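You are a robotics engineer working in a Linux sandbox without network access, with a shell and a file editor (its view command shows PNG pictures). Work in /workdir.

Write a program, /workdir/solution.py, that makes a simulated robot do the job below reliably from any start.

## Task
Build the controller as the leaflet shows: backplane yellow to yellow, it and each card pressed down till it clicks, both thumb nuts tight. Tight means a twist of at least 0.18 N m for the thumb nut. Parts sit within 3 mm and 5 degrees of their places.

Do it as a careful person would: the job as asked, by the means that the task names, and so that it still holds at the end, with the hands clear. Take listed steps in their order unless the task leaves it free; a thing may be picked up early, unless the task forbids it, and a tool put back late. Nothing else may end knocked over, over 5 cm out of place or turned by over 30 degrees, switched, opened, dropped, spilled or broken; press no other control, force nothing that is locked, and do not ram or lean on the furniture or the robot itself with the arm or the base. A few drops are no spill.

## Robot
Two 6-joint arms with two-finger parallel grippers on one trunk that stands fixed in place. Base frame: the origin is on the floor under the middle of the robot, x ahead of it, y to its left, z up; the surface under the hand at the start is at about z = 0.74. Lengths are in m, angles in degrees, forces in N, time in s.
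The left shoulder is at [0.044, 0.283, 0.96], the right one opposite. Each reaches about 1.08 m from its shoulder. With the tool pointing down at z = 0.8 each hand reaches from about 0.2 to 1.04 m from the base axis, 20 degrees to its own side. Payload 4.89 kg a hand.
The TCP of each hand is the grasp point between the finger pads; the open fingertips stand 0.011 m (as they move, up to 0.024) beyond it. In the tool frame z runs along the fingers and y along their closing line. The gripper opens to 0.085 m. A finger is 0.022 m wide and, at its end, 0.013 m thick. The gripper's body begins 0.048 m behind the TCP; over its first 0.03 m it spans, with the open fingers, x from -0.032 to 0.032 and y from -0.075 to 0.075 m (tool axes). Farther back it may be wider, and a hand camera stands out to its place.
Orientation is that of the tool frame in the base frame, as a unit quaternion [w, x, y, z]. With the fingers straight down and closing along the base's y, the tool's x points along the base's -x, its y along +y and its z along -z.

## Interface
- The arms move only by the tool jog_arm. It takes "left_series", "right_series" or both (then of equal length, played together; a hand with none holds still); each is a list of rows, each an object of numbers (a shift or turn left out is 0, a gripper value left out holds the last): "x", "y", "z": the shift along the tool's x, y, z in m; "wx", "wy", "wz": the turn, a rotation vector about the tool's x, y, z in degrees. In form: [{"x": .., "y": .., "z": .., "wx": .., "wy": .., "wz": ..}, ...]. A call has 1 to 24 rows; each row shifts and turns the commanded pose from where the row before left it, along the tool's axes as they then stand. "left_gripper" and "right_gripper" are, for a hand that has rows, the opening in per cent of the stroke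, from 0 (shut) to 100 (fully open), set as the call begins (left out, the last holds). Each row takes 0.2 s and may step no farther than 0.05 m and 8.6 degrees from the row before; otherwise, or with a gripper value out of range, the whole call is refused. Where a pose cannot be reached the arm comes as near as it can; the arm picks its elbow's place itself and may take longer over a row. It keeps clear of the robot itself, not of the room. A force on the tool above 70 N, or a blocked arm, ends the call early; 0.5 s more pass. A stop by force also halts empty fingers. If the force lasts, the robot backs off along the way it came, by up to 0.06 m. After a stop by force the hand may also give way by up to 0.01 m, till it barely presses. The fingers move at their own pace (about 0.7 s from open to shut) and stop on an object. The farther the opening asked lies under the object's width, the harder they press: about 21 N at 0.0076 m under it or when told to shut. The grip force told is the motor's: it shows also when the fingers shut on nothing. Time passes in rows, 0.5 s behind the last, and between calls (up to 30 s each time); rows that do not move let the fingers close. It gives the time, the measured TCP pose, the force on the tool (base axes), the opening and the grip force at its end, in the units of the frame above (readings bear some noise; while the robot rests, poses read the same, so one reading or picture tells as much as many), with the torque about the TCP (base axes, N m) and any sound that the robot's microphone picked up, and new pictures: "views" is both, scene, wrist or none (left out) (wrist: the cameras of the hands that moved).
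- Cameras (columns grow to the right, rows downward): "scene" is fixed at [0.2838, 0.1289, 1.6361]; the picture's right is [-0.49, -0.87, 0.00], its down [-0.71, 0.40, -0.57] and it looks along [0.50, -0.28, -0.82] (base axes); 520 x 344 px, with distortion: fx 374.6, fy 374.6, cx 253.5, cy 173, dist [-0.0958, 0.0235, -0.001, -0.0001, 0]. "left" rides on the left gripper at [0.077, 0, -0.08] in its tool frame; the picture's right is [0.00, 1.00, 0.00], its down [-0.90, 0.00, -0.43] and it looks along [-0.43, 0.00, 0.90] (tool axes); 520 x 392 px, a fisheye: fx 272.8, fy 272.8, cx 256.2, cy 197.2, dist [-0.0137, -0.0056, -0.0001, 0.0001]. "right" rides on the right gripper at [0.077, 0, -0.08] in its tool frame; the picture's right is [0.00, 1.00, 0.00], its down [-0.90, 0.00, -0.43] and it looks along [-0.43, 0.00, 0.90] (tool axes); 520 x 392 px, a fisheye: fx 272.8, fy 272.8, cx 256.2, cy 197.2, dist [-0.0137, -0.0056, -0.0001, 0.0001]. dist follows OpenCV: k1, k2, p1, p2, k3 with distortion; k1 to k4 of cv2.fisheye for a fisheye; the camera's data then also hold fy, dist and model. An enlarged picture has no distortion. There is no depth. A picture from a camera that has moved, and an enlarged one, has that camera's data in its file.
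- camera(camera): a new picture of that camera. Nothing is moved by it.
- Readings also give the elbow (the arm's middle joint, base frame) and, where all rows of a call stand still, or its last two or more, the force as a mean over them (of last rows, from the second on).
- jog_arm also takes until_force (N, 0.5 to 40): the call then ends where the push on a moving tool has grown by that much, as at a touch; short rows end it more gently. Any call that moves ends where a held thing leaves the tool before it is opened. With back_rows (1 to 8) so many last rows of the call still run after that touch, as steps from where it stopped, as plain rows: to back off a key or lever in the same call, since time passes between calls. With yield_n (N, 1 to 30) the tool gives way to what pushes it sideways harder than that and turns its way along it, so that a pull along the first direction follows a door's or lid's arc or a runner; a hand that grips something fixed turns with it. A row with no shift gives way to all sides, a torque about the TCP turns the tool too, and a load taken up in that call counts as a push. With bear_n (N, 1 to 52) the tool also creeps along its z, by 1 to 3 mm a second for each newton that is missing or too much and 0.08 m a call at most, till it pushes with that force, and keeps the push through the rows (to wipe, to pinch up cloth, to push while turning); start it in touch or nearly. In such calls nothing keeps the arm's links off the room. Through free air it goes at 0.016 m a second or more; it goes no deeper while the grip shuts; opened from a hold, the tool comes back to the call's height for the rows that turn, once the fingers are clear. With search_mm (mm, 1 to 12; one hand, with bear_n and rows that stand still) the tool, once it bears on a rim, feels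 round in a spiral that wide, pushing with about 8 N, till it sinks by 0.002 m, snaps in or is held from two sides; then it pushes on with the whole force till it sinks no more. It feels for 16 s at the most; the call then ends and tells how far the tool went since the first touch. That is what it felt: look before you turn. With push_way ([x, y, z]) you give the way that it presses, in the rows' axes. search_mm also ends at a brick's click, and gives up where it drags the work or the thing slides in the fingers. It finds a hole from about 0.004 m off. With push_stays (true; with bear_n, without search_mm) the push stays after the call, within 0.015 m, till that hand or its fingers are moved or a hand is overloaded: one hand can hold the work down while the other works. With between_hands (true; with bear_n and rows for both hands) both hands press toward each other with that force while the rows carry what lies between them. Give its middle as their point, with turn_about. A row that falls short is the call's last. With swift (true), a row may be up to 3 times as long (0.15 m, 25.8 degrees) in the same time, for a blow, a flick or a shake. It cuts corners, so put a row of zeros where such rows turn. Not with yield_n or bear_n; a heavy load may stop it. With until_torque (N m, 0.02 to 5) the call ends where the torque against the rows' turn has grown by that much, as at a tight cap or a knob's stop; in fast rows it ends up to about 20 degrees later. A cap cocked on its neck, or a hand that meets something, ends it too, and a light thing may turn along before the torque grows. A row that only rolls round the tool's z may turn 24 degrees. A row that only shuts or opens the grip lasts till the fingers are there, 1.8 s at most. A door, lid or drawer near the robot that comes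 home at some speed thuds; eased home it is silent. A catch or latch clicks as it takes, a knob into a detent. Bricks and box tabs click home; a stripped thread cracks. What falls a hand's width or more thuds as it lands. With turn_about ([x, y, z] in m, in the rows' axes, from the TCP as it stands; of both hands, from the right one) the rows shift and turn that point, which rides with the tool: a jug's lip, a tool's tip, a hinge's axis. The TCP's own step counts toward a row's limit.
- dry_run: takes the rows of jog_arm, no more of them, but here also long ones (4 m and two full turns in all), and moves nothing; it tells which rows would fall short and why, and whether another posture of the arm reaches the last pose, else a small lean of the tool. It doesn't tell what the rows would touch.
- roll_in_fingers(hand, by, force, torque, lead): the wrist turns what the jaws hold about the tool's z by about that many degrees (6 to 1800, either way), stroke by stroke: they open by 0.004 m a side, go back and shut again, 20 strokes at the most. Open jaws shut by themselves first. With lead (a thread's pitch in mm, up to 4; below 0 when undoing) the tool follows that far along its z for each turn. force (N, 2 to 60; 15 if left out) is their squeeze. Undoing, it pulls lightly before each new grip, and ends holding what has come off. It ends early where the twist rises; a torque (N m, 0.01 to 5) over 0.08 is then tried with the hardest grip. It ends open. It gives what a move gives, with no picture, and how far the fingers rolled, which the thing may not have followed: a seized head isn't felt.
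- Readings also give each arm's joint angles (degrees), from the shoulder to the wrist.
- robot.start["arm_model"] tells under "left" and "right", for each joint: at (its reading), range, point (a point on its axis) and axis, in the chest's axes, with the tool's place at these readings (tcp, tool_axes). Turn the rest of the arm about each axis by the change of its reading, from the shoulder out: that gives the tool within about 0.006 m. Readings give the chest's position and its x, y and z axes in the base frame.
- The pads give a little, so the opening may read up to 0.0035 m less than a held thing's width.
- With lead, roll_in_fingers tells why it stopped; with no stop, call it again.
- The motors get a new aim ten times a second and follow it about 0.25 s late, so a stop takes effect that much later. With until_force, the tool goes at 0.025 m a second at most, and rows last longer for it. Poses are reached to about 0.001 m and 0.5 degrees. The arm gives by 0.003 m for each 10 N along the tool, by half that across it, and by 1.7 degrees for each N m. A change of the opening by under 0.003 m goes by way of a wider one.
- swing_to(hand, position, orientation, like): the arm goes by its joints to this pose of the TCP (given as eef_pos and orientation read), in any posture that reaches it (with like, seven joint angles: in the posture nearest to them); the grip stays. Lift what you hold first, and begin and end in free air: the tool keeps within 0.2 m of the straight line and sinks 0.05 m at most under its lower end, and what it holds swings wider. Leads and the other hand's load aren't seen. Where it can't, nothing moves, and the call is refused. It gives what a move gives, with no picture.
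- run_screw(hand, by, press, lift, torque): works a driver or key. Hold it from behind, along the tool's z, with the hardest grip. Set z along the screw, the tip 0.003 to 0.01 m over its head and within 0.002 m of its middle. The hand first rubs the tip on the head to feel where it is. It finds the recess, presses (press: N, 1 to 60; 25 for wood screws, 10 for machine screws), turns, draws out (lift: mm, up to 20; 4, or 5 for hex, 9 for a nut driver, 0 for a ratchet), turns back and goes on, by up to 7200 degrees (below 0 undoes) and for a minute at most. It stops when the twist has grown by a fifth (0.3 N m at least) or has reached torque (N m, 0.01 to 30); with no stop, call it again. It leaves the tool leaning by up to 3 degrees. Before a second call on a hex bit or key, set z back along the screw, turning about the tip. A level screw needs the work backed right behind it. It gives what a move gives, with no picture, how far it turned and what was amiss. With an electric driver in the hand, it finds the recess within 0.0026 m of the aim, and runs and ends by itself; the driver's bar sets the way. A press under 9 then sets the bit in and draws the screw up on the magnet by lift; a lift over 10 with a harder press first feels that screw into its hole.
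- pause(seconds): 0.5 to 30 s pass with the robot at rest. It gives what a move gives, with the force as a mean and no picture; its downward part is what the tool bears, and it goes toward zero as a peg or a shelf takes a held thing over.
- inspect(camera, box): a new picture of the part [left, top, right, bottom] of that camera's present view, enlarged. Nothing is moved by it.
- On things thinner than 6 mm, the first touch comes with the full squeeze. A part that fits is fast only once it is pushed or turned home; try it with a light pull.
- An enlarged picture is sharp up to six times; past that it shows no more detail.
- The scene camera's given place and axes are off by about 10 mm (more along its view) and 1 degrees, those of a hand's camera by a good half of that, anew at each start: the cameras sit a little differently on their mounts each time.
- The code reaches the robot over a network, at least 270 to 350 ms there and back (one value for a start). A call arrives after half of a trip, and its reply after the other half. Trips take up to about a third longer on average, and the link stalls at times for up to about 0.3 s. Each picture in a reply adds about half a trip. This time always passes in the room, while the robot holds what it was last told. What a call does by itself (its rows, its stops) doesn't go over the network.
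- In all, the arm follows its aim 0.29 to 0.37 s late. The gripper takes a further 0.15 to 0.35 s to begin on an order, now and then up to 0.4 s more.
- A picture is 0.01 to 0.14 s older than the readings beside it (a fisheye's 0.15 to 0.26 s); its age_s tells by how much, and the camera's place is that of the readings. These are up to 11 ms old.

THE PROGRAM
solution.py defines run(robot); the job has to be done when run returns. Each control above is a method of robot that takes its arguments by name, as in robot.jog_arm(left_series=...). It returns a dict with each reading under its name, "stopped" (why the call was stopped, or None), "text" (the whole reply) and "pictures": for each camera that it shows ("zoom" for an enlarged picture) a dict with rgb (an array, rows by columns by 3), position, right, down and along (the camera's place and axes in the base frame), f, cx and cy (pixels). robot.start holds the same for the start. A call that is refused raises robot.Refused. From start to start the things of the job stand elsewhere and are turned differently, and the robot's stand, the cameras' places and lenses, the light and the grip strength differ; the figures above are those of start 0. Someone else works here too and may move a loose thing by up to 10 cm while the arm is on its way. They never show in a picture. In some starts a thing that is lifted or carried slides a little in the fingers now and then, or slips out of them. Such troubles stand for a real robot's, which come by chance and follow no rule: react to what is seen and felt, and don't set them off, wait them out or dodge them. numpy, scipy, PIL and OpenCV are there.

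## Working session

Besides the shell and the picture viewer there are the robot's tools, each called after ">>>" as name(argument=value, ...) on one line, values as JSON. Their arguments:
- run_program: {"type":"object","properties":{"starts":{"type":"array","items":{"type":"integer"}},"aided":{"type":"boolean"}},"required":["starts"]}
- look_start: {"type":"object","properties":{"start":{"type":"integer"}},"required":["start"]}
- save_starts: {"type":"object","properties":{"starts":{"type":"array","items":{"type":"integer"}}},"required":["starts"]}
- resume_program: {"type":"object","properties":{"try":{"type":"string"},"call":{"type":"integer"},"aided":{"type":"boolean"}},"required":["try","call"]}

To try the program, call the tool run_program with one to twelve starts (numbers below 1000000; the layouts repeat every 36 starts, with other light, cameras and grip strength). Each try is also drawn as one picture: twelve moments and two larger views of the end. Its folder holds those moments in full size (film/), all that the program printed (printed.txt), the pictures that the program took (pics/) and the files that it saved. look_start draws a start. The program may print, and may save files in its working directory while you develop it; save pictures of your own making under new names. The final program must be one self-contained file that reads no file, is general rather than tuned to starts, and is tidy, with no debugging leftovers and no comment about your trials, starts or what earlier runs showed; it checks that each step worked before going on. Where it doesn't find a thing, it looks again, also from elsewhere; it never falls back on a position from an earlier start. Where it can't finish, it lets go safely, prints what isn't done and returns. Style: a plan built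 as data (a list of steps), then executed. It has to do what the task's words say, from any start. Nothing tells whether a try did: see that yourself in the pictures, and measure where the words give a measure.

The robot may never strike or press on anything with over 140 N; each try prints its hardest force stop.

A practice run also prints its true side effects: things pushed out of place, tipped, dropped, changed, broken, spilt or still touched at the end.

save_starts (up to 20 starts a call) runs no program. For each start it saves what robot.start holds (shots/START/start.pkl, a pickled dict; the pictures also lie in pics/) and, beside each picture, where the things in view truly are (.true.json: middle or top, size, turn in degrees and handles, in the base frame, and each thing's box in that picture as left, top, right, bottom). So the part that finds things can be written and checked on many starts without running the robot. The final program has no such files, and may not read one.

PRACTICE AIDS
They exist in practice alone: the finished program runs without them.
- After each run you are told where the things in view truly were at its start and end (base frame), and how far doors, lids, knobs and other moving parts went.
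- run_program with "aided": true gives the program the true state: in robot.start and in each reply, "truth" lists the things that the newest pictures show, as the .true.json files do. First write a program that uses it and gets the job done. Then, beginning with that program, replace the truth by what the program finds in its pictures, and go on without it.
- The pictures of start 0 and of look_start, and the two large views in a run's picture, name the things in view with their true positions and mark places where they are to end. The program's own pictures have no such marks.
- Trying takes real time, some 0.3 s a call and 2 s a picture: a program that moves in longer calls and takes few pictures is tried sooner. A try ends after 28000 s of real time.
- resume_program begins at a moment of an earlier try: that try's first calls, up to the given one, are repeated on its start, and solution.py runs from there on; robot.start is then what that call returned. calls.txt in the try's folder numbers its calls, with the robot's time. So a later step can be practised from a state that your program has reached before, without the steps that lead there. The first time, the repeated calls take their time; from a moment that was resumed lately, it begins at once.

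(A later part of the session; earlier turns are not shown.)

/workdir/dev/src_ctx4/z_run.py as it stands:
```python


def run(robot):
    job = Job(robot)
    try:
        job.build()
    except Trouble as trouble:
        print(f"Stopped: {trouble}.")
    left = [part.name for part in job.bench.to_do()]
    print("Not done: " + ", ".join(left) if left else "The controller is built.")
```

```bash
cd /workdir && cat src/h_job.py src/z_run.py
```

```text
# ---------------------------------------------------------------- the job

PARK = {"right": pose(520, -480, 1050) @ DOWN, "left": pose(520, 480, 1050) @ DOWN}
LOOKOUTS = ({"right": ((760, -260), (760, -520)), "left": ((760, 260), (760, 0))},
            {"left": ((680, -120), (840, 130)), "right": ((840, -130), (840, -400), (660, -620))})
LEANS = ((0, 0), (0, -22), (25, -8), (0, 22), (-25, -8))
MISSES = ((0, 0), (0, 0), (1.5, 0), (-1.5, 0), (0, 2.5), (0, -2.5), (0, 5), (0, -5))
STIFFNESS = 2.3


class Job:
    """Carries out the plan."""

    def __init__(self, robot):
        self.robot, self.bench = robot, Bench()
        self.planner = Planner(self.bench)
        self.sounds = collections.Counter()
        self.arms = {side: Arm(robot, side, self.sounds) for side in SIDES}
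        self.arm = self.arms["left"]
        self.lenses = {side: View(arm, robot.start["pictures"][side]) for side, arm in self.arms.items()}
        self.fast, self.open_latches = [], 0

    @property
    def load(self):
        return next((thing for thing in self.bench.things if thing.holder is self.arm), None)

    @property
    def latched(self):
        """How many latches hold, by what has been heard."""
        return self.sounds["snap"] - self.sounds["pop"]

    # ---- moving

    def travel(self, target, opening=None):
        """Goes up, and over all things to above the target."""
        arm, way = self.arm, self.bench.course(self.arm, target)
        if self.load and way[0][2, 3] > arm.T[2, 3] + 1:
            arm.move(raised(arm.T, min(way[0][2, 3] - arm.T[2, 3], self.planner.grip.hold.rise)), step=10)
        if norm(offset(arm.T, way[0])) > 1:
            arm.move(way[0], step=20)
        arm.move(*way[1:], rest=2, opening=opening)

    def creep(self, target, force=6.0, step=5.0, slack=0.5):
        """Goes slowly to a pose near things. It may touch one within the slack."""
        for _ in range(3):
            if not self.arm.feel(target, force, step, rest=2) or norm(offset(self.arm.T, target)) < slack:
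                return
            if norm(self.arm.force) > force / 2:
                break
        raise Trouble("something is in the way")

    def use(self, side):
        """Parks the other arm."""
        if self.arm.side != side:
            self.travel(PARK[self.arm.side])
        self.arm = self.arms[side]

    # ---- looking

    def wide_views(self, points, height):
        views = []
        for x, y in points:
            self.travel(pose(x, y, height) @ DOWN)
            views.append(View(self.arm, self.arm.listen(self.robot.camera(camera=self.arm.side))["pictures"][self.arm.side]))
        return views

    def enlarged(self, middle, size):
        left, top = np.clip(np.subtract(middle, size / 2), 0, (520 - size, 392 - size)).astype(int).tolist()
        reply = self.robot.inspect(camera=self.arm.side, box=[left, top, left + size, top + size])
        return View(self.arm, self.arm.listen(reply)["pictures"]["zoom"])

    def close_up(self, thing, margin):
        """An enlarged view of the thing and of that much around it."""
        frame = inv(self.arm.T @ self.arm.mount) @ thing.place
        points = apply(frame, corners(thing.shape.bounds + np.outer([-margin, margin], [1, 1, 0])))
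        pixels = np.clip(self.lenses[self.arm.side].project(points), (70, 10), (450, 370))
        size = max(np.ptp(pixels, axis=0).max(), 26000 / norm(points.mean(0)))
        return self.enlarged((pixels.min(0) + pixels.max(0)) / 2, int(min(size, 360)))

    def look_around(self, spot, distance, span):
        """Views of that span around the spot from several sides."""
        views = []
        for lean in LEANS:
            T = turn(*lean) @ DOWN
            T[:3, 3] = spot - distance * (T @ turn(y=-15))[:3, 2] - T[:3, :3] @ MOUNT[:3, 3]
            self.travel(T, STROKE)
            point, lens = apply(inv(self.arm.T @ self.arm.mount), spot), self.lenses[self.arm.side]
            views.append(self.enlarged(lens.project(point), int(np.clip(span * lens.f / norm(point), 80, 360))))
        return views

    def calibrate(self):
        for shift in (0, 130, 260):
            self.travel(pose(x=shift) @ PARK[self.arm.side], STROKE)
            if calibrate(self.enlarged((256, 197), 340)) > 0.7:
                return
        raise Stuck(f"the {self.arm.side} camera does not show its fingers")

    def overview(self):
        """Wide views of the whole table, and more of them each time."""
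        views = []
        for lookouts in LOOKOUTS:
            for side, points in lookouts.items():
                self.use(side)
                views += self.wide_views(points, 1050)
                self.arm.table_colour = table_colour([view for view in views if view.arm is self.arm])
            yield views

    def survey(self):
        """Calibrates both cameras and finds all things."""
        self.calibrate()
        self.use("right")
        self.calibrate()
        for views in self.overview():
            self.bench.survey(views)
            if not self.bench.sought:
                return
        raise Stuck("can't find the " + ", ".join(thing.name for thing in self.bench.sought))

    def locate(self, thing, span, view=None, doubt=ON_TABLE):
        """Corrects the place of a thing that stands on the table, and looks around if it isn't there."""
        things, before, view = self.bench.things, thing.pose, view or self.close_up(thing, span + 10)
        match(view, thing, things, (span, span, 0, 0, 0, 0 if thing.shape is NUT else span / 3), doubt)
        there = recognised([view], thing, things) if thing.step else support([view], thing, things) > 0.5
        thing.pose = on_table(thing.pose) if there else before
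        if not there:
            self.look_for(thing)
            raise Trouble(f"the {thing.name} lay elsewhere")

    def look_for(self, thing):
        """Searches for the thing from above and around its last place."""
        views = []
        for shifts in (((-60, -70), (-60, 70)), ((30, 0), (-150, 0)), ((0, -220), (0, 220))):
            views += self.wide_views(thing.place[:2, 3] + shifts, 1030)
            if self.bench.find(views, thing):
                return
        if not thing.step:
            raise Stuck(f"can't find the {thing.name}")
        self.bench.lose(thing)

    def recover(self, part):
        """Finds a part that has fallen: near the place where it was last, else where something lies on the table."""
        bench = self.bench
        strays = (spot for views in self.overview() for spot in bench.strays(views))
        for x, y, _ in itertools.chain([apply(part.pose, part.shape.middle)], strays):
            self.use(min(SIDES, key=lambda side: norm(SHOULDER[side][:2] - (x, y)) - 100 * (side == self.arm.side)))
            spot = np.array([x, y, TABLE + 50])
            views = self.look_around(spot, 290, 220 if part.shape is NUT else 320)
            fit(views, {bench.cage: np.multiply(ON_TABLE, 0.2)}, bench.things)
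            for part.pose in bench.guesses(views, part, spot):
                span = norm(np.ptp(part.shape.bounds, axis=0)) + 30
                if bench.confirm(self.look_around(apply(part.pose, part.shape.middle), 200, span), part):
                    return
        raise Stuck(f"can't find the {part.name}")

    # ---- taking

    def reach_for(self, move):
        """Brings the open fingers around the thing."""
        bench, thing, grip = self.bench, move.thing, move.grip
        astray = thing in bench.astray()

        def hover():
            return backed(thing.place @ grip.grasp, HOVER)

        self.use(grip.side)
        self.travel(hover(), grip.hold.opening)
        if not astray:
            self.locate(thing.holder or thing, 12)
            if self.planner.efforts([grip], [thing.place], bench.others(thing)) == np.inf:
                raise Trouble(f"the {thing.name} needs another grip")
            self.travel(hover())
        try:
            self.creep(hover())
            if astray:
                fit([self.close_up(thing, 10)], {thing: (2, 2, 2, 1, 1, 1)}, bench.things, (8, 6, 4, 3, 2, 2))
            elif thing.holder:
                match(self.close_up(thing, 10), thing, bench.things, (3, 3, 0, 0, 0, 0), (1.5, 1.5, 0.7, 0.3, 0.5, 0.5))
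        except Trouble:
            self.give_up(move)
        if not (astray or thing.holder):
            self.locate(thing, 4)
        try:
            self.creep(hover())
            self.creep(thing.place @ grip.grasp, 4, 2.5, slack=4 if astray else 1.5)
        except Trouble:
            self.give_up(move)

    def give_up(self, move):
        """Draws back from a grip that has failed. The part has to be looked for anew."""
        self.planner.failed.append(move.thing.place @ move.grip.grasp)
        self.arm.grip(move.grip.hold.opening)
        self.arm.move(backed(self.arm.T, HOVER), step=8)
        if move.thing.step:
            self.bench.lose(move.thing)
        raise Trouble(f"the fingers missed the {move.thing.name}")

    def grasp(self, move):
        self.reach_for(move)
        arm, thing, grip = self.arm, move.thing, move.grip
        arm.grip(0)
        if not max(-4, -grip.hold.width / 2) < arm.width - grip.hold.width < 2.5:
            self.give_up(move)
        held = inv(arm.T) @ thing.place
        thing.pose, thing.holder = pose(y=(inv(grip.grasp) - held)[1, 3]) @ held, arm
        arm.pinch, self.planner.grip = arm.width, grip

    # ---- putting

    def let_go(self, holder=None):
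        """Opens the fingers and draws them back."""
        thing, arm = self.load, self.arm
        arm.grip(self.planner.grip.hold.release)
        thing.hand_to(holder)
        arm.move(backed(arm.T, HOVER), step=8)

    def lay_down(self, goal):
        part, arm = self.load, self.arm
        self.travel(goal @ inv(part.pose))
        self.creep(raised(goal @ inv(part.pose), 10), slack=4)
        arm.feel(raised(arm.T, -16), 3, 1.5)
        self.let_go()
        if tilt_of(goal) < 1 and not part.step.drop:
            part.pose = on_table(part.pose)
        else:
            self.bench.lose(part)

    def ease(self, latched, limit):
        """Presses down by small steps and gives way sideways. Tells whether nothing snapped or held it up."""
        arm = self.arm
        for _ in range(6):
            if self.latched > latched or arm.force[2] > limit:
                return False
            aside = arm.force[:2] * 0.2 * (1 - 1 / max(1, norm(arm.force[:2])))
            arm.move(pose(*aside, -0.7) @ arm.T, rest=3)
        return self.latched <= latched and arm.force[2] < limit

    def slide_down(self, floor, entry, drop=0):
        """Lowers the hand till it is drop over the floor, a latch snaps or it is held up. Gives its height then."""
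        arm, latched = self.arm, self.latched
        for height, step in ((entry - 6, 1.5), (10, 4), (-6, 1.2)):
            level = floor + (max(height, drop) if drop else height)
            while arm.T[2, 3] > level + 0.1 and self.latched <= latched:
                if arm.feel(raised(arm.T, level - arm.T[2, 3]), 3, step) and not self.ease(latched, 5 if drop else 8):
                    return arm.T[2, 3] + max(0, arm.force[2]) / STIFFNESS - floor
        return arm.T[2, 3] - floor

    def insert(self, holder, seat, entry):
        """Slides the held part down into a seat, which is given in the holder's frame."""
        part, arm = self.load, self.arm

        def target(miss=(0, 0)):
            return holder.pose @ pose(*miss) @ seat @ inv(part.pose)

        self.travel(target())
        if arm.T[2, 3] > target()[2, 3] + entry + 25:
            self.locate(holder, 12)
            self.travel(target())
        for miss in MISSES:
            self.creep(raised(target(), entry + 8), slack=6)
            view = self.close_up(part, 35)
            self.locate(holder, 5, view, (2, 2, 0.05, 0.05, 0.05, 0.4))
            match(view, part, self.bench.things, (5, 0, 7, 0, 6, 0), (2, 0.3, 2, 0.25, 1.5, 0.25))
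            arm.move(raised(target(miss), entry + 8), step=5, angle=2)
            height = self.slide_down(target()[2, 3], entry, part.step.drop)
            if -5 < height < (entry - 10 if part.step.drop else 4):
                return
            arm.move(raised(arm.T, entry + 8 - height), step=4)
        raise Trouble(f"the {part.name} doesn't go in")

    def screw(self):
        """Runs the held nut down and tightens it. Tells whether it came tight, and on the bar."""
        arm, top = self.arm, self.arm.T[2, 3]
        arm.pinch = 0.0
        arm.jog([{"x": 0.0}] * 3, bear_n=5)
        for _ in range(5):
            stop = arm.take(self.robot.roll_in_fingers(hand=arm.side, by=1800, lead=1.0, torque=0.3))["stopped"]
            if "torque asked for" in (stop or ""):
                break
        arm.resync()
        return "torque asked for" in (stop or "") and top - arm.T[2, 3] > 3

    def install(self, goal):
        """Takes the held part to its seat. One that slides in guides is let go in them, to be pressed down after."""
        part, step, cage = self.load, self.load.step, self.bench.cage
        seat = inv(cage.pose) @ goal
        self.insert(cage, seat, step.entry)
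        tight = step.finish != "screw" or self.screw()
        self.let_go(cage)
        part.pose = seat
        if not tight:
            self.bench.lose(part)
            raise Trouble(f"the {part.name} did not come tight")
        if not step.drop:
            self.fast.append(part)

    def park(self, goal):
        """Stands the held part in a slot."""
        part = self.load
        holder = min(self.bench.slots(part), key=lambda slot: norm(slot[1] - goal))[0]
        slot = inv(holder.pose) @ goal
        self.insert(holder, slot, 15 + part.step.drop)
        self.let_go(holder)
        part.pose = slot

    def press(self, part):
        """Presses a part in the cage down with the shut fingers."""
        hold = Hold([part.step.top], ALONG_X + ALONG_Y, 35, (0, 0, 0), 25)
        grip = min(self.planner.usable([hold], [part.place], self.bench.others(part)), default=None,
                   key=lambda grip: grip.effort + 0.1 * norm(offset(self.arms[grip.side].T, part.place @ grip.grasp)))
        if grip:
            target = part.place @ grip.grasp
            self.use(grip.side)
            self.travel(target, 0)
            self.arm.feel(raised(target, 8), 4, 5)
            height = self.slide_down(target[2, 3], 0)
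            self.arm.move(raised(self.arm.T, HOVER), step=8)
            if abs(height) > 4 and part not in self.fast:
                self.bench.lose(part)
                raise Trouble(f"the {part.name} is not in its seat")

    def secure(self):
        """Presses down what has just been put in, and then the parts before it as long as a latch is open."""
        seated = [part for part in self.bench.parts if part.holder is self.bench.cage]
        latching = [part for part in seated if part.step.finish == "click"]
        for part in seated[::-1]:
            if part not in self.fast:
                self.press(part)
                self.fast.append(part)
        for part in latching[::-1]:
            if self.latched + self.open_latches < len(latching):
                self.press(part)
        self.open_latches = max(0, len(latching) - self.latched)

    def drag(self, goal):
        cage = self.load
        self.arm.feel(pose(*(goal - cage.place)[:2, 3]) @ self.arm.T, 20, 5)
        self.let_go()
        cage.pose = on_table(cage.pose)
        self.locate(cage, 12)

    def rake(self, move):
        self.reach_for(move)
        pull = (move.goal @ move.grip.grasp - self.arm.T)[:2, 3]
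        self.arm.feel(pose(*pull) @ self.arm.T, 8, 5)
        move.thing.pose = pose(*pull * (1 - RAKE_GAP / norm(pull))) @ move.thing.pose
        self.arm.move(raised(self.arm.T, HOVER), step=8)

    # ---- the whole

    def carry_out(self, move):
        if move.manner == "rake":
            return self.rake(move)
        if not self.load:
            self.grasp(move)
        {"install": self.install, "park": self.park, "lay": self.lay_down, "drag": self.drag}[move.manner](move.goal)

    def advance(self):
        """Does the next thing. Tells whether there was one to do."""
        bench = self.bench
        for part in bench.parts:
            if part not in bench.things:
                self.recover(part)
        if not (self.load or bench.astray()):
            self.secure()
        if not bench.to_do():
            return False
        move = self.planner.next_move()
        if not move:
            raise Stuck("the next part is out of reach")
        self.carry_out(move)
        return True

    def build(self):
        self.survey()
        troubles = 0
        for _ in range(5 * len(PLAN)):
            try:
                if not self.advance():
                    return
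            except Trouble as trouble:
                print(f"Trouble: {trouble}.")
                troubles += 1
                if self.load is self.bench.cage:
                    self.let_go()
                elif self.load and self.arm.dropped:
                    self.bench.lose(self.load)
                    self.arm.pinch = 0.0
                if troubles > 15:
                    break
        raise Stuck("too much went wrong")

    def withdraw(self):
        """Sets down whatever is still held, and takes the hand clear."""
        if self.load:
            with contextlib.suppress(Trouble):
                move = self.planner.staging(self.load) or self.planner.spreading(self.load)
                self.lay_down(move.goal) if move else self.arm.feel(raised(self.arm.T, -300), 3, 5)
        with contextlib.suppress(Trouble):
            if self.load:
                self.let_go()
            self.travel(PARK[self.arm.side])


def run(robot):
    job = Job(robot)
    try:
        job.build()
    except (Stuck, Trouble) as reason:
        print(f"Stopped: {reason}.")
    job.withdraw()
    left = [part.name for part in job.bench.parts if part not in job.fast]
    left += [f"{job.open_latches} latch(es) not heard to click"] * bool(job.open_latches)
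    print("Not done: " + ", ".join(left) if left else "The controller is built.")
```

```bash
cd /workdir && cat src/g_bench.py src/d_fitting2.py
```

```text
# ---------------------------------------------------------------- the bench

ON_TABLE, ANYHOW = (5, 5, 0.05, 0.05, 0.05, 3), (6, 6, 6, 8, 8, 8)


def block(thing, margin=0):
    """A solid block around the thing."""
    return Thing(thing.name, Shape([thing.shape.bounds + [[-margin], [margin]]], spacing=400), thing.place)


def footprint(shape, inset=0):
    (x0, y0, z0), (x1, y1, z1) = shape.bounds + [[inset], [-inset]]
    return np.array(spots(np.linspace(x0, x1, 7), np.linspace(y0, y1, 3), z0) + spots((x0, x1), (y0, y1), z1))


def grounded(shape, T):
    """The pose moved up or down till the shape touches the table."""
    return raised(T, TABLE - min(apply(T, corners(b))[:, 2].min() for b in shape.boxes))


class Bench:
    """What lies where."""

    def __init__(self):
        self.cage = Thing("cage", CAGE)
        self.parts = [Thing(step.name, step.shape, step=step) for step in PLAN]
        self.sought = [self.cage, Thing("card rack", LOADED_RACK), Thing("cassette stand", LOADED_STAND),
                       *(part for part in self.parts if part.shape in (BACKPLANE, BAR, NUT))]
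        self.things, self.wall, self.table = [], [], None

    def others(self, *things):
        return [other for other in self.things + self.wall if other not in things]

    def loose(self):
        return [thing for thing in self.things if thing.step and not thing.holder]

    def astray(self):
        """The parts that lie otherwise than they were laid out."""
        return [part for part in self.loose() if part.step.drop or not np.allclose(part.pose, on_table(part.pose))]

    def to_do(self):
        return [part for part in self.parts if part.holder is not self.cage]

    def lose(self, part):
        part.hand_to(None)
        self.things.remove(part)

    def seats(self, part):
        return np.array([self.cage.pose @ pose(part.step.x, 0, part.step.z, spin) for spin in part.step.spins])

    def slots(self, part):
        """The holders and places of the free slots in which the part can stand."""
        slots = [(holder, holder.pose @ pose(x, 0, HOLDER_FLOOR, yaw)) for holder in self.things
                 for x in {RACK: RACK_SLOTS, STAND: STAND_SLOTS}.get(holder.shape, ()) for yaw in ALONG_Y]
        taken = [other.place[:3, 3] for other in self.others(part) if other.step]
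        return [(holder, place) for holder, place in slots
                if part.step.drop and lengths(taken - place[:3, 3]).min() > 10]

    def homes(self, part):
        """The slots, and the seat if it is the part's turn."""
        turn_of_part = part is self.to_do()[0] and part.step.finish != "screw"
        return self.slots(part) + [(self.cage, seat) for seat in self.seats(part) if turn_of_part]

    def straighten(self, part):
        """Puts the part into the slot or seat, or upright on the table, where it very nearly stands so."""
        for holder, place in self.homes(part) + [(None, on_table(part.place))]:
            error = offset(place @ pose(*part.shape.middle), part.place @ pose(*part.shape.middle))
            if norm(error[:2]) < 4 and abs(error[2]) < 5 and norm(error[3:]) < 5:
                part.pose, part.holder = place, None
                return part.hand_to(holder)

    # ---- things as they were laid out

    def find(self, views, thing):
        """Searches the table for the thing. Tells whether it is there."""
        own = [part for part in self.things if part.holder is thing]
        others, before = self.others(thing, *own, *self.wall), thing.pose
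        for score, thing.pose in search(views, thing.shape, others):
            if score > 0.6 and clearance(thing.shape.boxes, thing.pose, others) > -8:
                fit(views, {thing: ON_TABLE}, others + own + [thing], (7, 5, 4, 3, 2, 2))
                if recognised(views, thing, others + own + [thing]):
                    thing.pose = on_table(thing.pose)
                    return True
        thing.pose = before
        return False

    def survey(self, views):
        """Looks for all that is still sought, and maps the table once all is found."""
        for thing in list(self.sought):
            if self.find(views, thing):
                self.sought.remove(thing)
                self.things.append(thing)
                if thing.shape is LOADED_RACK:
                    self.unpack(views, thing, RACK, RACK_SLOTS, list(CARDS.values()), (0, 180))
                elif thing.shape is LOADED_STAND:
                    self.unpack(views, thing, STAND, STAND_SLOTS, (FAN, FILTER), (0,))
        if not self.sought:
            self.map_table(views)

    def unpack(self, views, holder, empty, slots, kinds, spins):
        """Tells by their colours which parts stand in the holder's slots, and which way they face."""
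        parts = [part for part in self.parts if part.shape in kinds]
        places, trials = [pose(slot, 0, HOLDER_FLOOR) for slot in slots], []
        for holder.pose in [holder.pose @ pose(yaw=spin) for spin in spins]:
            matches = np.array([[colour_match(views, replace(part, pose=place, holder=holder), self.things)
                                 for place in places] for part in parts])
            rows, columns = linear_sum_assignment(matches, maximize=True)
            trials.append((matches[rows, columns].sum(), holder.pose, columns))
        _, holder.pose, columns = max(trials, key=lambda trial: trial[0])
        holder.shape = empty
        for part, column in zip(parts, columns):
            part.pose, part.holder = places[column], holder
        self.things += parts

    def bareness(self, views):
        """A map that is above 0 on bare table, below 0 on anything unknown and 0 where the views don't see."""
        blocks = [block(thing, 10) for thing in self.things]
        return bench_map(views, blocks, 0, lambda view, pixels: sample(view.likeness("bare"), pixels) - 0.4)

    def map_table(self, views):
        """Maps the table, and takes whatever stands behind it, such as the leaflet, for a sloping wall."""
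        bare = self.bareness(views)
        foreign = cv2.morphologyEx((bare < 0).astype(np.uint8), cv2.MORPH_OPEN, np.ones((3, 3)))
        _, labels, stats, _ = cv2.connectedComponentsWithStats(foreign)
        foreign = (labels > 0) & (stats[labels, cv2.CC_STAT_AREA] > 250)
        labels = cv2.connectedComponents((~foreign).astype(np.uint8), connectivity=4)[1]
        begun = np.cumsum((bare > 0.3) | (heights(self.things) > 0), axis=0) > 0
        self.table = (labels == labels[cells(self.cage.pose[:3, 3])]) & begun
        within = cv2.erode(self.table.astype(np.uint8), np.ones((1, 21)))
        behind = foreign & (np.cumsum(within, axis=0) > 60)
        front = np.where(behind, BENCH[..., 0], 1400).min(0)
        usual = median_filter(front, 41)
        front, boxes = minimum_filter(np.clip(front, usual - 12, usual), 5) // 8 * 8, []
        for x, columns in itertools.groupby(zip(front, BENCH[0, :, 1]), lambda column: column[0]):
            ys = [y for _, y in columns]
            boxes += [box((x + back, x + 300), (ys[0] - CELL / 2, ys[-1] + CELL / 2), (0, top))
                      for back, top in ((0, 25), (14, 55), (30, 90), (48, 135), (72, 270)) if x + back < BENCH[-1, 0, 0]]
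        self.wall = [Thing("wall", Shape(boxes, spacing=400), pose(z=TABLE))] if boxes else []

    # ---- parts that have fallen

    def strays(self, views):
        """The middles of the largest patches on the table that no known thing accounts for."""
        foreign = (self.bareness(views) < 0) & (inland(self.table) > 12)
        foreign = cv2.morphologyEx(foreign.astype(np.uint8), cv2.MORPH_CLOSE, disc(7))
        _, _, stats, middles = cv2.connectedComponentsWithStats(cv2.morphologyEx(foreign, cv2.MORPH_OPEN, disc(3)))
        largest = np.argsort(-stats[1:, cv2.CC_STAT_AREA])[:3] + 1
        return [np.r_[BENCH[0, 0] + CELL * middles[k, ::-1], TABLE] for k in largest]

    def ranked(self, views, part, starts):
        """The poses to which the part fits from these, the likeliest first, each with its likelihood."""
        things, found = self.things + [part], []
        for part.pose in starts:
            fit(views, {part: ANYHOW}, things, (10, 8, 6, 4, 3, 2, 2))
            found.append((likelihood(views, part, things), part.pose))
        return sorted(found, key=lambda entry: -entry[0])

    def guesses(self, views, part, spot):
        """Where the part may lie near the spot."""
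        homes = [place for _, place in self.homes(part) if norm((place[:3, 3] - spot)[:2]) < 80]
        found = self.ranked(views, part, homes + search_space(views, part.shape, self.things, spot))
        again = [start for _, place in distinct(found, part.shape)[:4] for start in lookalikes(part.shape, place)]
        found = sorted(found + self.ranked(views, part, again), key=lambda entry: -entry[0])
        return [place for score, place in distinct(found, part.shape)[:3] if score > 0.5]

    def confirm(self, views, part):
        """Fits the part to close views of its guessed place. Tells whether it is there."""
        score, part.pose = self.ranked(views, part, lookalikes(part.shape, part.pose))[0]
        if score < 0.75:
            return False
        if part.shape is BAR and tilt_of(part.pose) > 90:
            part.pose = turned(BAR, part.pose, x=180)
        if part.shape in CARDS.values() and not faces_front(views, part, self.things):
            part.pose = part.pose @ pose(yaw=180)
        if abs(grounded(part.shape, part.pose) - part.pose).max() < 3:
            part.pose = grounded(part.shape, part.pose)
        self.things.append(part)
        self.straighten(part)
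        return True

    # ---- ways through the air

    def course(self, arm, target):
        """Poses that lead from over the tool to over the target. A load stays low, and off the table's edges."""
        load = [thing for thing in self.things if thing.holder is arm]
        hand = outline(np.r_[finger_boxes(0, arm.width), hand_boxes(STROKE)])
        points = dotted(np.concatenate([hand] + [apply(part.pose, outline(part.shape.boxes)) for part in load]), 20)
        relief = np.maximum(heights(self.others(*load, *self.wall), 12) + 12, TABLE + (22 if load else 140))
        way = np.array([arm.T] + between(arm.side, arm.T, target, 25 if load else 42))
        way[1:-1, 2, 3] = way[[0, -1], 2, 3].min()
        aside = np.outer(np.sin(np.linspace(0, np.pi, len(way))), np.cross((target - arm.T)[:3, 3], (0, 0, 1)))
        ways = {bulge: skimming(arm.side, placed(bulge * aside) @ way, points.reshape(-1, 3), relief,
                                heights(self.wall, 6), 15 if load else 30)
                for bulge in ((0, 0.2, -0.2, 0.4, -0.4) if load else (0,))}

        def risk(bulge):
            track = (ways[bulge] @ load[0].pose)[:, :3, 3]
            return np.mean(track[:, 2] + 2 * np.maximum(0, 130 - inland(self.table)[cells(track)])) + 40 * abs(bulge)

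        return ways[min(ways, key=risk) if load else 0]


# ---------------------------------------------------------------- searching the space around a spot

BINS = 12
LINES = np.array([pose(yaw=137.508 * k)[:3, :3] @ (np.sqrt(1 - z * z), 0, z) for k, z in enumerate(np.linspace(0, 1, 110))])


def edge_maps(view, size):
    """For each direction in the picture, how much nearer each pixel is to such an edge than those around it."""
    square = ((cv2.Sobel(view.tones, -1, 1, 0) + 1j * cv2.Sobel(view.tones, -1, 0, 1)) ** 2).mean(2)
    plain, maps = ramp(np.abs(square) ** 0.5, 10, 35), []
    for angle in np.arange(BINS) * 2 * np.pi / BINS:
        along = (plain * ramp(-np.cos(np.angle(square) - angle), 0.55, 0.9)).astype(np.float32)
        near = cv2.GaussianBlur(cv2.dilate(along, disc(size)), (0, 0), size / 4)
        maps.append(near - 0.7 * cv2.GaussianBlur(near, (0, 0), 2.5 * size))
    return np.array(maps)


class Space:
    """A grid of points over the table, with what the views show at each that the known things don't account for."""

    def __init__(self, views, things, spot, spacing):
        steps = np.arange(-40, 40) * spacing
        z, x, y = np.meshgrid(TABLE + np.arange(0, 80 + 30 * spacing, spacing), spot[0] + steps, spot[1] + steps, indexing="ij")
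        self.views, self.spacing, self.strides = views, spacing, np.array([80, 1, 80 * 80])
        self.points = np.stack([x, y, z], -1).reshape(-1, 3)
        self.depth = np.full(len(self.points), np.inf)
        for thing in things:
            local = apply(inv(thing.place), self.points)
            near = np.flatnonzero(((local > thing.shape.bounds[0] - 4) & (local < thing.shape.bounds[1] + 4)).all(1))
            for low, high in thing.shape.boxes:
                self.depth[near] = np.minimum(self.depth[near], np.maximum(low - local[near], local[near] - high).max(1))
        self.pixels, self.slopes, seen = [], [], []
        for view in views:
            local = apply(inv(view.camera), self.points)
            pixels = view.project(local)
            coarse = local.reshape(z.shape + (3,))[::2, ::2, ::2]
            shown = view.shows(coarse.reshape(-1, 3), things)[1].reshape(coarse.shape[:3])
            seen.append(shown.repeat(2, 0).repeat(2, 1).repeat(2, 2)[:len(z)].ravel() & view.within(pixels))
            columns, rows = np.rint(np.where(seen[-1][:, None], pixels, 0)).astype(np.int32).T
            self.pixels.append(rows * view.rgb.shape[1] + columns)
            self.slopes.append(np.array([(view.project(local + axis) - pixels) @ (1, 1j)
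                                         for axis in view.camera[:3, :3]], np.complex64))
        self.weights = (seen / np.maximum(np.sum(seen, 0), 2.5)).astype(np.float32)

    def volume(self, values):
        """The views' values averaged, as bytes. What lies in a known thing counts against, what lies on it counts nothing."""
        mean = (self.weights * values).sum(0)
        mean = np.where(self.depth < -1.5, -1, np.where(self.depth < 2, np.minimum(mean, 0), mean))
        return np.rint(100 + 100 * mean).astype(np.uint16)

    def edges(self):
        """A volume for the edges along each of the LINES."""
        maps = [edge_maps(view, self.spacing * np.median(np.abs(slopes).max(0))).reshape(BINS, -1)
                for view, slopes in zip(self.views, self.slopes)]
        return [self.volume([edge[np.rint(np.angle(line @ slopes) * (BINS / np.pi)).astype(int) % BINS, pixels]
                             for edge, slopes, pixels in zip(maps, self.slopes, self.pixels)])
                for line in LINES.astype(np.float32)]

    def colour(self, colour):
        return self.volume([1.3 * cv2.blur(view.likeness(colour), (5, 5)).ravel()[pixels] - 0.3
                            for view, pixels in zip(self.views, self.pixels)])


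def attitudes(shape, spacing):
    """Rotations that move the shape's corners by about two spacings each. Half turns about its z are left out."""
    half = np.ptp(shape.bounds, axis=0) / 2
    step, roll_step = np.degrees(2 * spacing / half.max()), min(45, np.degrees(2 * spacing / np.sort(half)[1]))
    angles = [(yaw, pitch, roll) for pitch in np.linspace(-90, 90, round(180 / step) | 1)
              for yaw in np.arange(0, 180, step / max(np.cos(np.radians(pitch)), 0.05))
              for roll in np.linspace(0, 360, 4 * round(90 / roll_step), endpoint=False)]
    return Rotation.from_euler("ZYX", angles, degrees=True).as_matrix() @ pose(yaw=90 * (half[1] > half[0]))[:3, :3]


def search_space(views, shape, things, spot, count=30):
    """Likely poses of a shape that lies anyhow near the spot, the best first."""
    space = Space(views, things, spot, 2.0 if shape is NUT else 4.0)
    pieces = shape.pieces[np.linspace(0, len(shape.pieces) - 1, 50).astype(int)]
    runs, (colour, coloured) = pieces[:, 1] - pieces[:, 0], next(iter(shape.colours.items()))
    points = np.r_[pieces.mean(1), coloured[::max(1, len(coloured) // 9)]] - shape.middle
    edges, tint, found = space.edges(), space.colour(colour), []
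    for R in attitudes(shape, space.spacing):
        shifts = np.rint(points @ R.T / space.spacing).astype(int) @ space.strides
        first, last = -shifts.min(), len(tint) - shifts.max()
        if first >= last:
            continue
        total = np.zeros(last - first, np.uint16)
        volumes = [edges[k] for k in np.abs(runs @ R.T @ LINES.T).argmax(1)]
        for shift, volume in itertools.zip_longest(shifts, volumes, fillvalue=tint):
            total += volume[first + shift:last + shift]
        best = total.argmax()
        T = np.eye(4)
        T[:3] = np.c_[R, space.points[first + best] - R @ shape.middle]
        found.append((float(total[best]), T))
    scores, poses = map(np.array, zip(*found))
    outlines, chosen = shape.pieces[::10, 0] @ poses[:, :3, :3].transpose(0, 2, 1) + poses[:, None, :3, 3], []
    for _ in range(count):
        best = scores.argmax()
        chosen.append(poses[best])
        scores[lengths(outlines - outlines[best]).max(1) < 4.5 * space.spacing] = -np.inf
    return chosen


def turned(shape, T, **angles):
    """The pose turned about the shape's middle."""
    return T @ pose(*shape.middle) @ turn(**angles) @ pose(*-shape.middle)


def lookalikes(shape, T):
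    """Poses near this one, or turned over, in which the shape would look much the same."""
    return ([T, turned(shape, T, x=180), T @ pose(yaw=180)] + [T @ pose(*shift) for shift in np.r_[np.eye(3), -np.eye(3)] * 5])


def distinct(found, shape):
    """The scored poses without those that have the shape's middle where an earlier one has it."""
    middles = np.array([apply(T, shape.middle) for _, T in found])
    return [entry for k, entry in enumerate(found) if (lengths(middles[:k] - middles[k]) > 12).all()]


def likelihood(views, thing, things):
    """How well the thing's edges and colour agree with the views. It is less where little of the thing is in sight."""
    in_sight = sum(trace.count for trace in traces_of(views, [thing], things, 1)) / len(views) / len(thing.shape.pieces)
    return (support(views, thing, things) + 0.3 * ramp(colour_match(views, thing, things), 0.1, 0.5)) * ramp(in_sight, 0, 0.12)


def faces_front(views, card, things):
    """Whether the card's label and chips, which are rich in contrast, are on the face that its pose says."""
    votes = 0
    for view, way in itertools.product(views, (1, -1)):
        frame = view.frame_of(card)
        eye = inv(frame)[:3, 3] - card.shape.middle
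        for depth, heights in ((5.8, np.arange(73, 85)), (0.9, np.arange(20, 56, 3))):
            points = [(way * depth, y, z) for y in range(-18, 19) for z in heights]
            pixels, seen = view.shows(apply(frame, points), things)
            if seen.mean() > 0.4 and way * eye[0] > 0.2 * norm(eye):
                light = sample(view.rgb, pixels[seen][:, None]).sum(2)
                votes += eye[0] / norm(eye) * np.clip(light.std() / light.mean() - 0.13, -0.1, 0.1)
    return votes >= 0
```

```bash
cd /workdir && cat src/d_fitting.py
```

```text
# ---------------------------------------------------------------- fitting shapes to pictures

VIEW_DOUBT = (0.5, 0.5, 0.5, 0.1, 0.1, 0.1)
HUES = {"red": (0, 14), "orange": (22, 9), "yellow": (43, 10), "green": (143, 25), "blue": (230, 20)}


class View:
    """A picture of a hand camera, with the pose that the tool had: as commanded, unless it was read well off that."""

    def __init__(self, arm, picture):
        read = pose(*np.multiply(picture["position"], 1000))
        read[:3, :3] = np.transpose([picture["right"], picture["down"], picture["along"]])
        error = offset(arm.T, read @ inv(MOUNT))
        share = norm(error[:3]) ** 2 / (norm(error[:3]) ** 2 + 1.6 ** 2)
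        self.arm, self.opening = arm, arm.width
        self.tool = nudged(arm.T, error * np.repeat([share, 0.8], 3))
        self.f, self.centre = picture["f"], np.array([picture["cx"], picture["cy"]])
        self.lens = picture.get("dist") if picture.get("model") == "fisheye" else None
        self.rgb = cv2.GaussianBlur(picture["rgb"].astype(np.float32), (0, 0), 0.7)
        self.tones = 16 * np.sqrt(self.rgb + 4)

    @property
    def camera(self):
        return self.tool @ self.arm.mount

    def frame_of(self, thing):
        """The thing's pose in the camera's frame."""
        return inv(self.arm.mount) @ thing.pose if thing.holder is self.arm else inv(self.camera) @ thing.place

    def project(self, points):
        flat = points[..., :2] / np.maximum(points[..., 2:], 1e-3)
        if self.lens is not None:
            radius = np.maximum(np.linalg.norm(flat, axis=-1, keepdims=True), 1e-9)
            angle = np.arctan(radius)
            flat = flat / radius * angle * np.polyval(np.r_[self.lens[::-1], 1], angle ** 2)
        return flat * self.f + self.centre

    def within(self, pixels, margin=3):
        inside = ((pixels > margin) & (pixels < np.array(self.rgb.shape[1::-1]) - 1 - margin)).all(-1)
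        return inside if self.lens is None else inside & (np.linalg.norm(pixels - self.centre, axis=-1) < 270)

    def clear(self, points, things):
        """Which of the points (camera frame) neither the things nor the hand hide."""
        seen = ~hidden(apply(self.arm.mount, points), self.arm.mount[:3, 3], hand_in_view(self.opening))
        for thing in things:
            back = inv(self.frame_of(thing))
            local = apply(back, points)
            behind = seen & hidden(local, back[:3, 3], thing.shape.bounds[None])
            if behind.any():
                seen[behind] = ~hidden(local[behind], back[:3, 3], thing.shape.boxes)
        return seen

    def shows(self, points, things):
        """The pixels of the points (camera frame), and which of them are in sight."""
        pixels = self.project(points)
        seen = self.within(pixels)
        seen[seen] = self.clear(points[seen], things)
        return pixels, seen

    def likeness(self, colour):
        """How much each pixel has that colour, from 0 to 1, judged against the table's."""
        hue, tint, light = cv2.split(cv2.cvtColor(self.rgb / self.arm.table_colour, cv2.COLOR_RGB2HSV))
        if colour in HUES:
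            middle, width = HUES[colour]
            return np.exp(-(wrap(hue - middle) / width) ** 2) * ramp(tint, 0.08, 0.3)
        grey = ramp(tint, 0.3, 0.15)
        if colour == "dark":
            return grey * ramp(light, 0.75, 0.55)
        if colour == "white":
            return grey * ramp(light, 0.85, 1.15)
        spread = np.abs(light - cv2.blur(light, (3, 3))) if colour == "even" else cv2.blur(
            np.abs(light - cv2.blur(light, (5, 5))), (3, 3))
        even = ramp(spread, 0.04, 0.01) * ramp(light, 0.5, 0.7)
        return even * (grey if colour == "even" else ramp(tint, 0.1, 0.05))


def ramp(value, zero, one):
    return np.clip((value - zero) / (one - zero), 0, 1)


def disc(size):
    return cv2.getStructuringElement(cv2.MORPH_ELLIPSE, (round(size) | 1,) * 2)


def sample(image, pixels):
    grid = np.ascontiguousarray(pixels, np.float32).reshape(len(pixels), -1, 2)
    return cv2.remap(image, grid, None, cv2.INTER_LINEAR, borderMode=cv2.BORDER_REPLICATE).reshape(
        pixels.shape[:-1] + image.shape[2:])


class Trace:
    """The pieces of edge that a view shows of a thing and of what it holds, and the picture's edges beside each."""

    def __init__(self, view, thing, things, reach):
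        self.view, self.thing, self.frame = view, thing, view.frame_of(thing) @ thing.pivot
        riders = [apply(rider.pose, rider.shape.pieces) for rider in things if rider.holder is thing]
        ends = apply(view.frame_of(thing), np.concatenate([thing.shape.pieces] + riders))
        pixels = view.project(ends)
        run = pixels[:, 1] - pixels[:, 0]
        shown = view.within(pixels).all(1) & (np.linalg.norm(run, axis=1) > 2)
        if thing.shape is not PADS:
            shown[shown] = view.clear(ends[shown].reshape(-1, 3), things).reshape(-1, 2).all(1)
        self.count = int(shown.sum())
        if not self.count:
            return
        self.points, pixels, run = ends[shown].mean(1), pixels[shown], run[shown]
        normal = run[:, ::-1] * [-1, 1] / np.linalg.norm(run, axis=1, keepdims=True)
        middle = view.project(self.points)
        self.slope = np.stack([((view.project(self.points + 0.01 * axis) - middle) * normal).sum(1) / 0.01
                               for axis in np.eye(3)], 1)
        if thing.holder is view.arm and thing.shape is not PADS:
            # An edge that is seen nearly from the pads' plane tells nothing of a slide along them.
            own = self.slope @ self.frame[:3, :3]
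            self.slope = (own * (np.abs(own) > 0.14 * lengths(own)[:, None])) @ self.frame[:3, :3].T
        beside = np.arange(-reach - 1.0, reach + 1.1, 0.5)
        strip = (middle[:, None, None] + run[:, None, None] * np.linspace(-0.5, 0.5, 7)[:, None, None]
                 + normal[:, None, None] * beside[:, None])
        profile = sample(view.tones, strip).mean(1)
        steep = np.linalg.norm(profile[:, 2:] - profile[:, :-2], axis=2)
        before, here, after = steep[:, :-2], steep[:, 1:-1], steep[:, 2:]
        self.strength = np.minimum(here / 14, 1) * ((here >= before) & (here > after) & (here > 2.5))
        self.beside = beside[2:-2] + np.clip(0.25 * (before - after) / np.minimum(before - 2 * here + after, -1e-6),
                                             -0.25, 0.25)
        self.reach = reach

    def lever(self, frame):
        """Pixels that each piece moves for a twist of its thing in that frame (given in the camera's)."""
        slope = self.slope @ frame[:3, :3]
        return np.c_[slope, np.radians(np.cross(apply(inv(frame), self.points), slope))]

    def nearest(self):
        """How far beside each piece its edge lies, and how plain that is."""
        best = (np.sqrt(self.strength) * np.exp(-2 * (self.beside / self.reach) ** 2)).argmax(1)
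        rows = np.arange(self.count)
        return self.beside[rows, best], self.strength[rows, best]

    def votes(self, twists):
        """How many pieces meet an edge after each of these twists of the thing."""
        echo = cv2.GaussianBlur(self.strength.astype(np.float32), (0, 0), 2.5, sigmaY=0.01)
        echo = np.pad(echo - echo.mean(1, keepdims=True), ((0, 0), (1, 1)))
        shifts = (twists @ self.lever(self.frame).T).astype(np.float32)
        columns = np.clip(np.rint(2 * shifts + echo.shape[1] // 2), 0, echo.shape[1] - 1).astype(np.int16)
        return echo[np.arange(self.count), columns].sum(1)


def traces_of(views, wanted, things, reach):
    traces = [Trace(view, thing, things, reach) for view in views for thing in wanted]
    return [trace for trace in traces if trace.count]


def sweep(view, thing, things, spans, count=1):
    """Poses of the thing, within spans about its pivot, at which many of its edges meet the picture's."""
    spans = np.array(spans, float)
    probe = Trace(view, thing, things, 1)
    if not probe.count:
        return [thing.pose]
    pixels = np.abs(probe.lever(probe.frame)) * spans
    steps = np.minimum(np.ceil(np.percentile(pixels, 75, axis=0) / 1.5), 15).astype(int)
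    grid = np.array(list(itertools.product(*(np.arange(-n, n + 1) for n in steps))))
    shares = grid / np.maximum(steps, 1)
    trace = Trace(view, thing, things, int(min(np.percentile(pixels.sum(1), 90), 70)) + 3)
    votes = trace.votes(shares * spans)
    votes, poses = votes - 0.03 * votes.max() * (shares ** 2).sum(1), []
    for _ in range(count):
        best = votes.argmax()
        poses.append(thing.twisted(spans * shares[best]))
        votes[np.abs(grid - grid[best]).max(1) < 3] = -np.inf
    return poses


def fit(views, wanted, things, reaches=(5, 4, 3, 2, 2), mount_doubt=None):
    """Moves the wanted things, each within its doubt, till their edges lie on those of the views.

    With mount_doubt the camera's mount and the views' poses are fitted too.
    """
    doubts = [doubt for doubt in wanted.values()]
    if mount_doubt is not None:
        doubts += [VIEW_DOUBT] * len(views) + [mount_doubt]
    prior = np.diag(np.maximum(np.concatenate(doubts), 1e-4) ** -2.0)
    moved = np.zeros(len(prior))
    for reach in reaches:
        traces = traces_of(views, wanted, things, reach)
        if not traces:
            return
        blocks = []
        for trace in traces:
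            block = np.zeros((trace.count, len(doubts), 6))
            block[:, list(wanted).index(trace.thing)] = trace.lever(trace.frame)
            if mount_doubt is not None:
                block[:, -1] = -trace.lever(np.eye(4))
                if trace.thing.holder is not trace.view.arm:
                    block[:, len(wanted) + views.index(trace.view)] = -trace.lever(inv(trace.view.arm.mount))
            blocks.append(block.reshape(trace.count, -1))
        J = np.concatenate(blocks)
        gaps, trust = np.concatenate([trace.nearest() for trace in traces], axis=1)
        step = np.zeros(len(prior))
        for _ in range(6):
            weighted = J.T * trust / (1 + ((gaps - J @ step) / (0.22 * reach)) ** 2)
            step = np.linalg.solve(weighted @ J + prior, weighted @ gaps - prior @ moved)
        moved += step
        changes = step.reshape(-1, 6)
        for thing, change in zip(wanted, changes):
            thing.pose = thing.twisted(change)
        if mount_doubt is not None:
            for view, change in zip(views, changes[len(wanted):]):
                view.tool = view.tool @ twist(change)
            views[0].arm.mount = views[0].arm.mount @ twist(changes[-1])


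def support(views, thing, things):
    """The share of the thing's edges in view that lie on edges of the pictures."""
    found = [trace.nearest() for trace in traces_of(views, [thing], things, 3)]
    gaps, trust = np.concatenate(found + [np.zeros((2, 2))], axis=1)
    return float(np.mean((np.abs(gaps) < 1.2) * np.minimum(2 * trust, 1)))


def match(view, thing, things, spans, doubt):
    """Moves the thing to the pose within the spans that the view supports best."""
    trials = []
    for thing.pose in [thing.pose] + sweep(view, thing, things, spans, 4):
        fit([view], {thing: doubt}, things, (6, 4, 3, 2, 2))
        trials.append((support([view], thing, things) + 0.02 * (not trials), thing.pose))
    thing.pose = max(trials, key=lambda trial: trial[0])[1]


def colour_match(views, thing, things, default=0):
    """How well the thing's coloured spots agree with the views, by the worst colour in sight; else the default."""
    matches = []
    for colour, points in thing.shape.colours.items():
        values = []
        for view in views:
            pixels, seen = view.shows(apply(view.frame_of(thing), points), things)
            values += list(sample(view.likeness(colour), pixels[:, None])[seen, 0])
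        if values:
            matches.append(np.mean(values))
    return float(min(matches, default=default))


def recognised(views, thing, things):
    return support(views, thing, things) > 0.5 and colour_match(views, thing, things, 1) > 0.12


def calibrate(view):
    """Finds where the camera sits on its hand from a view of the open fingers. Tells how well that went."""
    arm = view.arm
    pads = Thing("pads", PADS, np.eye(4), arm)
    trials = []
    for depth in range(-20, 21, 4):
        arm.mount = MOUNT @ pose(z=depth)
        arm.mount = inv(sweep(view, pads, [], (10, 10, 0, 0, 0, 0))[0]) @ arm.mount
        fit([view], {pads: np.zeros(6)}, [], (8, 6, 4, 3, 2, 2), mount_doubt=(3, 3, 3, 0.7, 0.7, 0.7))
        trials.append((support([view], pads, []), arm.mount))
    share, arm.mount = max(trials, key=lambda trial: trial[0])
    return share


# ---------------------------------------------------------------- searching the table

CELL = 3.0
BENCH = np.stack(np.meshgrid(np.arange(480, 1170, CELL), np.arange(-840, 480, CELL), indexing="ij"), -1)


def bench_map(views, things, height, feature):
    """A feature of the views, laid on the level plane at that height and averaged. It is 0 where none sees."""
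    points = np.dstack([BENCH, np.full(BENCH.shape[:2], TABLE + height)])
    total = weights = 0
    for view in views:
        local = apply(inv(view.camera), points)
        coarse = local[1::3, 1::3]
        seen = view.shows(coarse.reshape(-1, 3), things)[1].reshape(coarse.shape[:2])
        weight = cv2.resize(seen.astype(np.float32), BENCH.shape[1::-1]) ** 2 / (local ** 2).sum(2) ** 2
        total, weights = total + weight * feature(view, view.project(local)), weights + weight
    return total / np.maximum(weights, 1e-20)


def edge_feature(view, pixels):
    """Edges as complex numbers: their plainness, turned by twice their direction."""
    tones = sample(view.tones, pixels)
    square = ((cv2.Sobel(tones, -1, 0, 1) + 1j * cv2.Sobel(tones, -1, 1, 0)) ** 2).mean(2)
    return -square / (np.abs(square) + 40 ** 2)


def seen_from_above(shape):
    """The middles and directions of a shape's level edges that show from above, grouped by height."""
    pieces = shape.pieces[np.abs(shape.pieces[:, 0, 2] - shape.pieces[:, 1, 2]) < 0.1]
    pieces = pieces[~hidden(pieces.mean(1) + [0, 0, 0.3], np.array([0, 0, 1e6]), shape.boxes * [1.001, 1.001, 1])]
    pieces = pieces[::max(1, len(pieces) // 120)]
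    middles, runs = pieces.mean(1), pieces[:, 1] - pieces[:, 0]
    return middles, np.exp(2j * np.arctan2(runs[:, 1], runs[:, 0]))


def search(views, shape, things, count=4):
    """Likely poses of a shape that stands on the table, the best first."""
    middles, directions = seen_from_above(shape)
    levels = np.round(middles[:, 2] / 5) * 5
    edges = {level: bench_map(views, things, level, edge_feature) for level in set(levels)}
    margin = 50
    edges = {level: [np.pad(cv2.GaussianBlur(part.astype(np.float32), (0, 0), 0.7), margin)
                     for part in (image.real, image.imag)] for level, image in edges.items()}
    layers = []
    for colour, points in shape.colours.items():
        image = bench_map(views, things, points[0, 2], lambda view, pixels: sample(view.likeness(colour), pixels))
        layers.append((np.pad(image.astype(np.float32), margin), points, 0.5 / len(points) / len(shape.colours)))
    rows, columns = BENCH.shape[:2]
    best, best_yaw = np.zeros((rows, columns), np.float32), np.zeros((rows, columns))
    for yaw in np.arange(0, 360, 360 if shape is NUT else 2.5):
        score = np.zeros((rows, columns), np.float32)

        def add(image, point, weight):
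            i, j = np.rint(apply(pose(yaw=yaw), point)[:2] / CELL).astype(int) + margin
            cv2.scaleAdd(image[i:i + rows, j:j + columns], weight, score, score)

        for middle, level, direction in zip(middles, levels, directions * np.exp(2j * np.radians(yaw))):
            add(edges[level][0], middle, direction.real / len(middles))
            add(edges[level][1], middle, direction.imag / len(middles))
        for image, points, weight in layers:
            for point in points:
                add(image, point, weight)
        best_yaw[score > best], best = yaw, np.maximum(best, score)
    poses = []
    for _ in range(count):
        cell = np.unravel_index(best.argmax(), best.shape)
        poses.append((float(best[cell]), pose(*BENCH[cell], TABLE, best_yaw[cell])))
        best[np.linalg.norm(BENCH - BENCH[cell], axis=2) < 25] = 0
    return poses


def table_colour(views):
    """The colour of the table, which fills most of the bench."""
    points = np.c_[BENCH[70:160:3, ::3].reshape(-1, 2), np.full(BENCH[70:160:3, ::3].size // 2, TABLE)]
    colours = []
    for view in views:
        pixels, seen = view.shows(apply(inv(view.camera), points), [])
        colours.append(sample(view.rgb, pixels[seen][:, None])[:, 0])
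    return np.median(np.concatenate(colours), axis=0)
```

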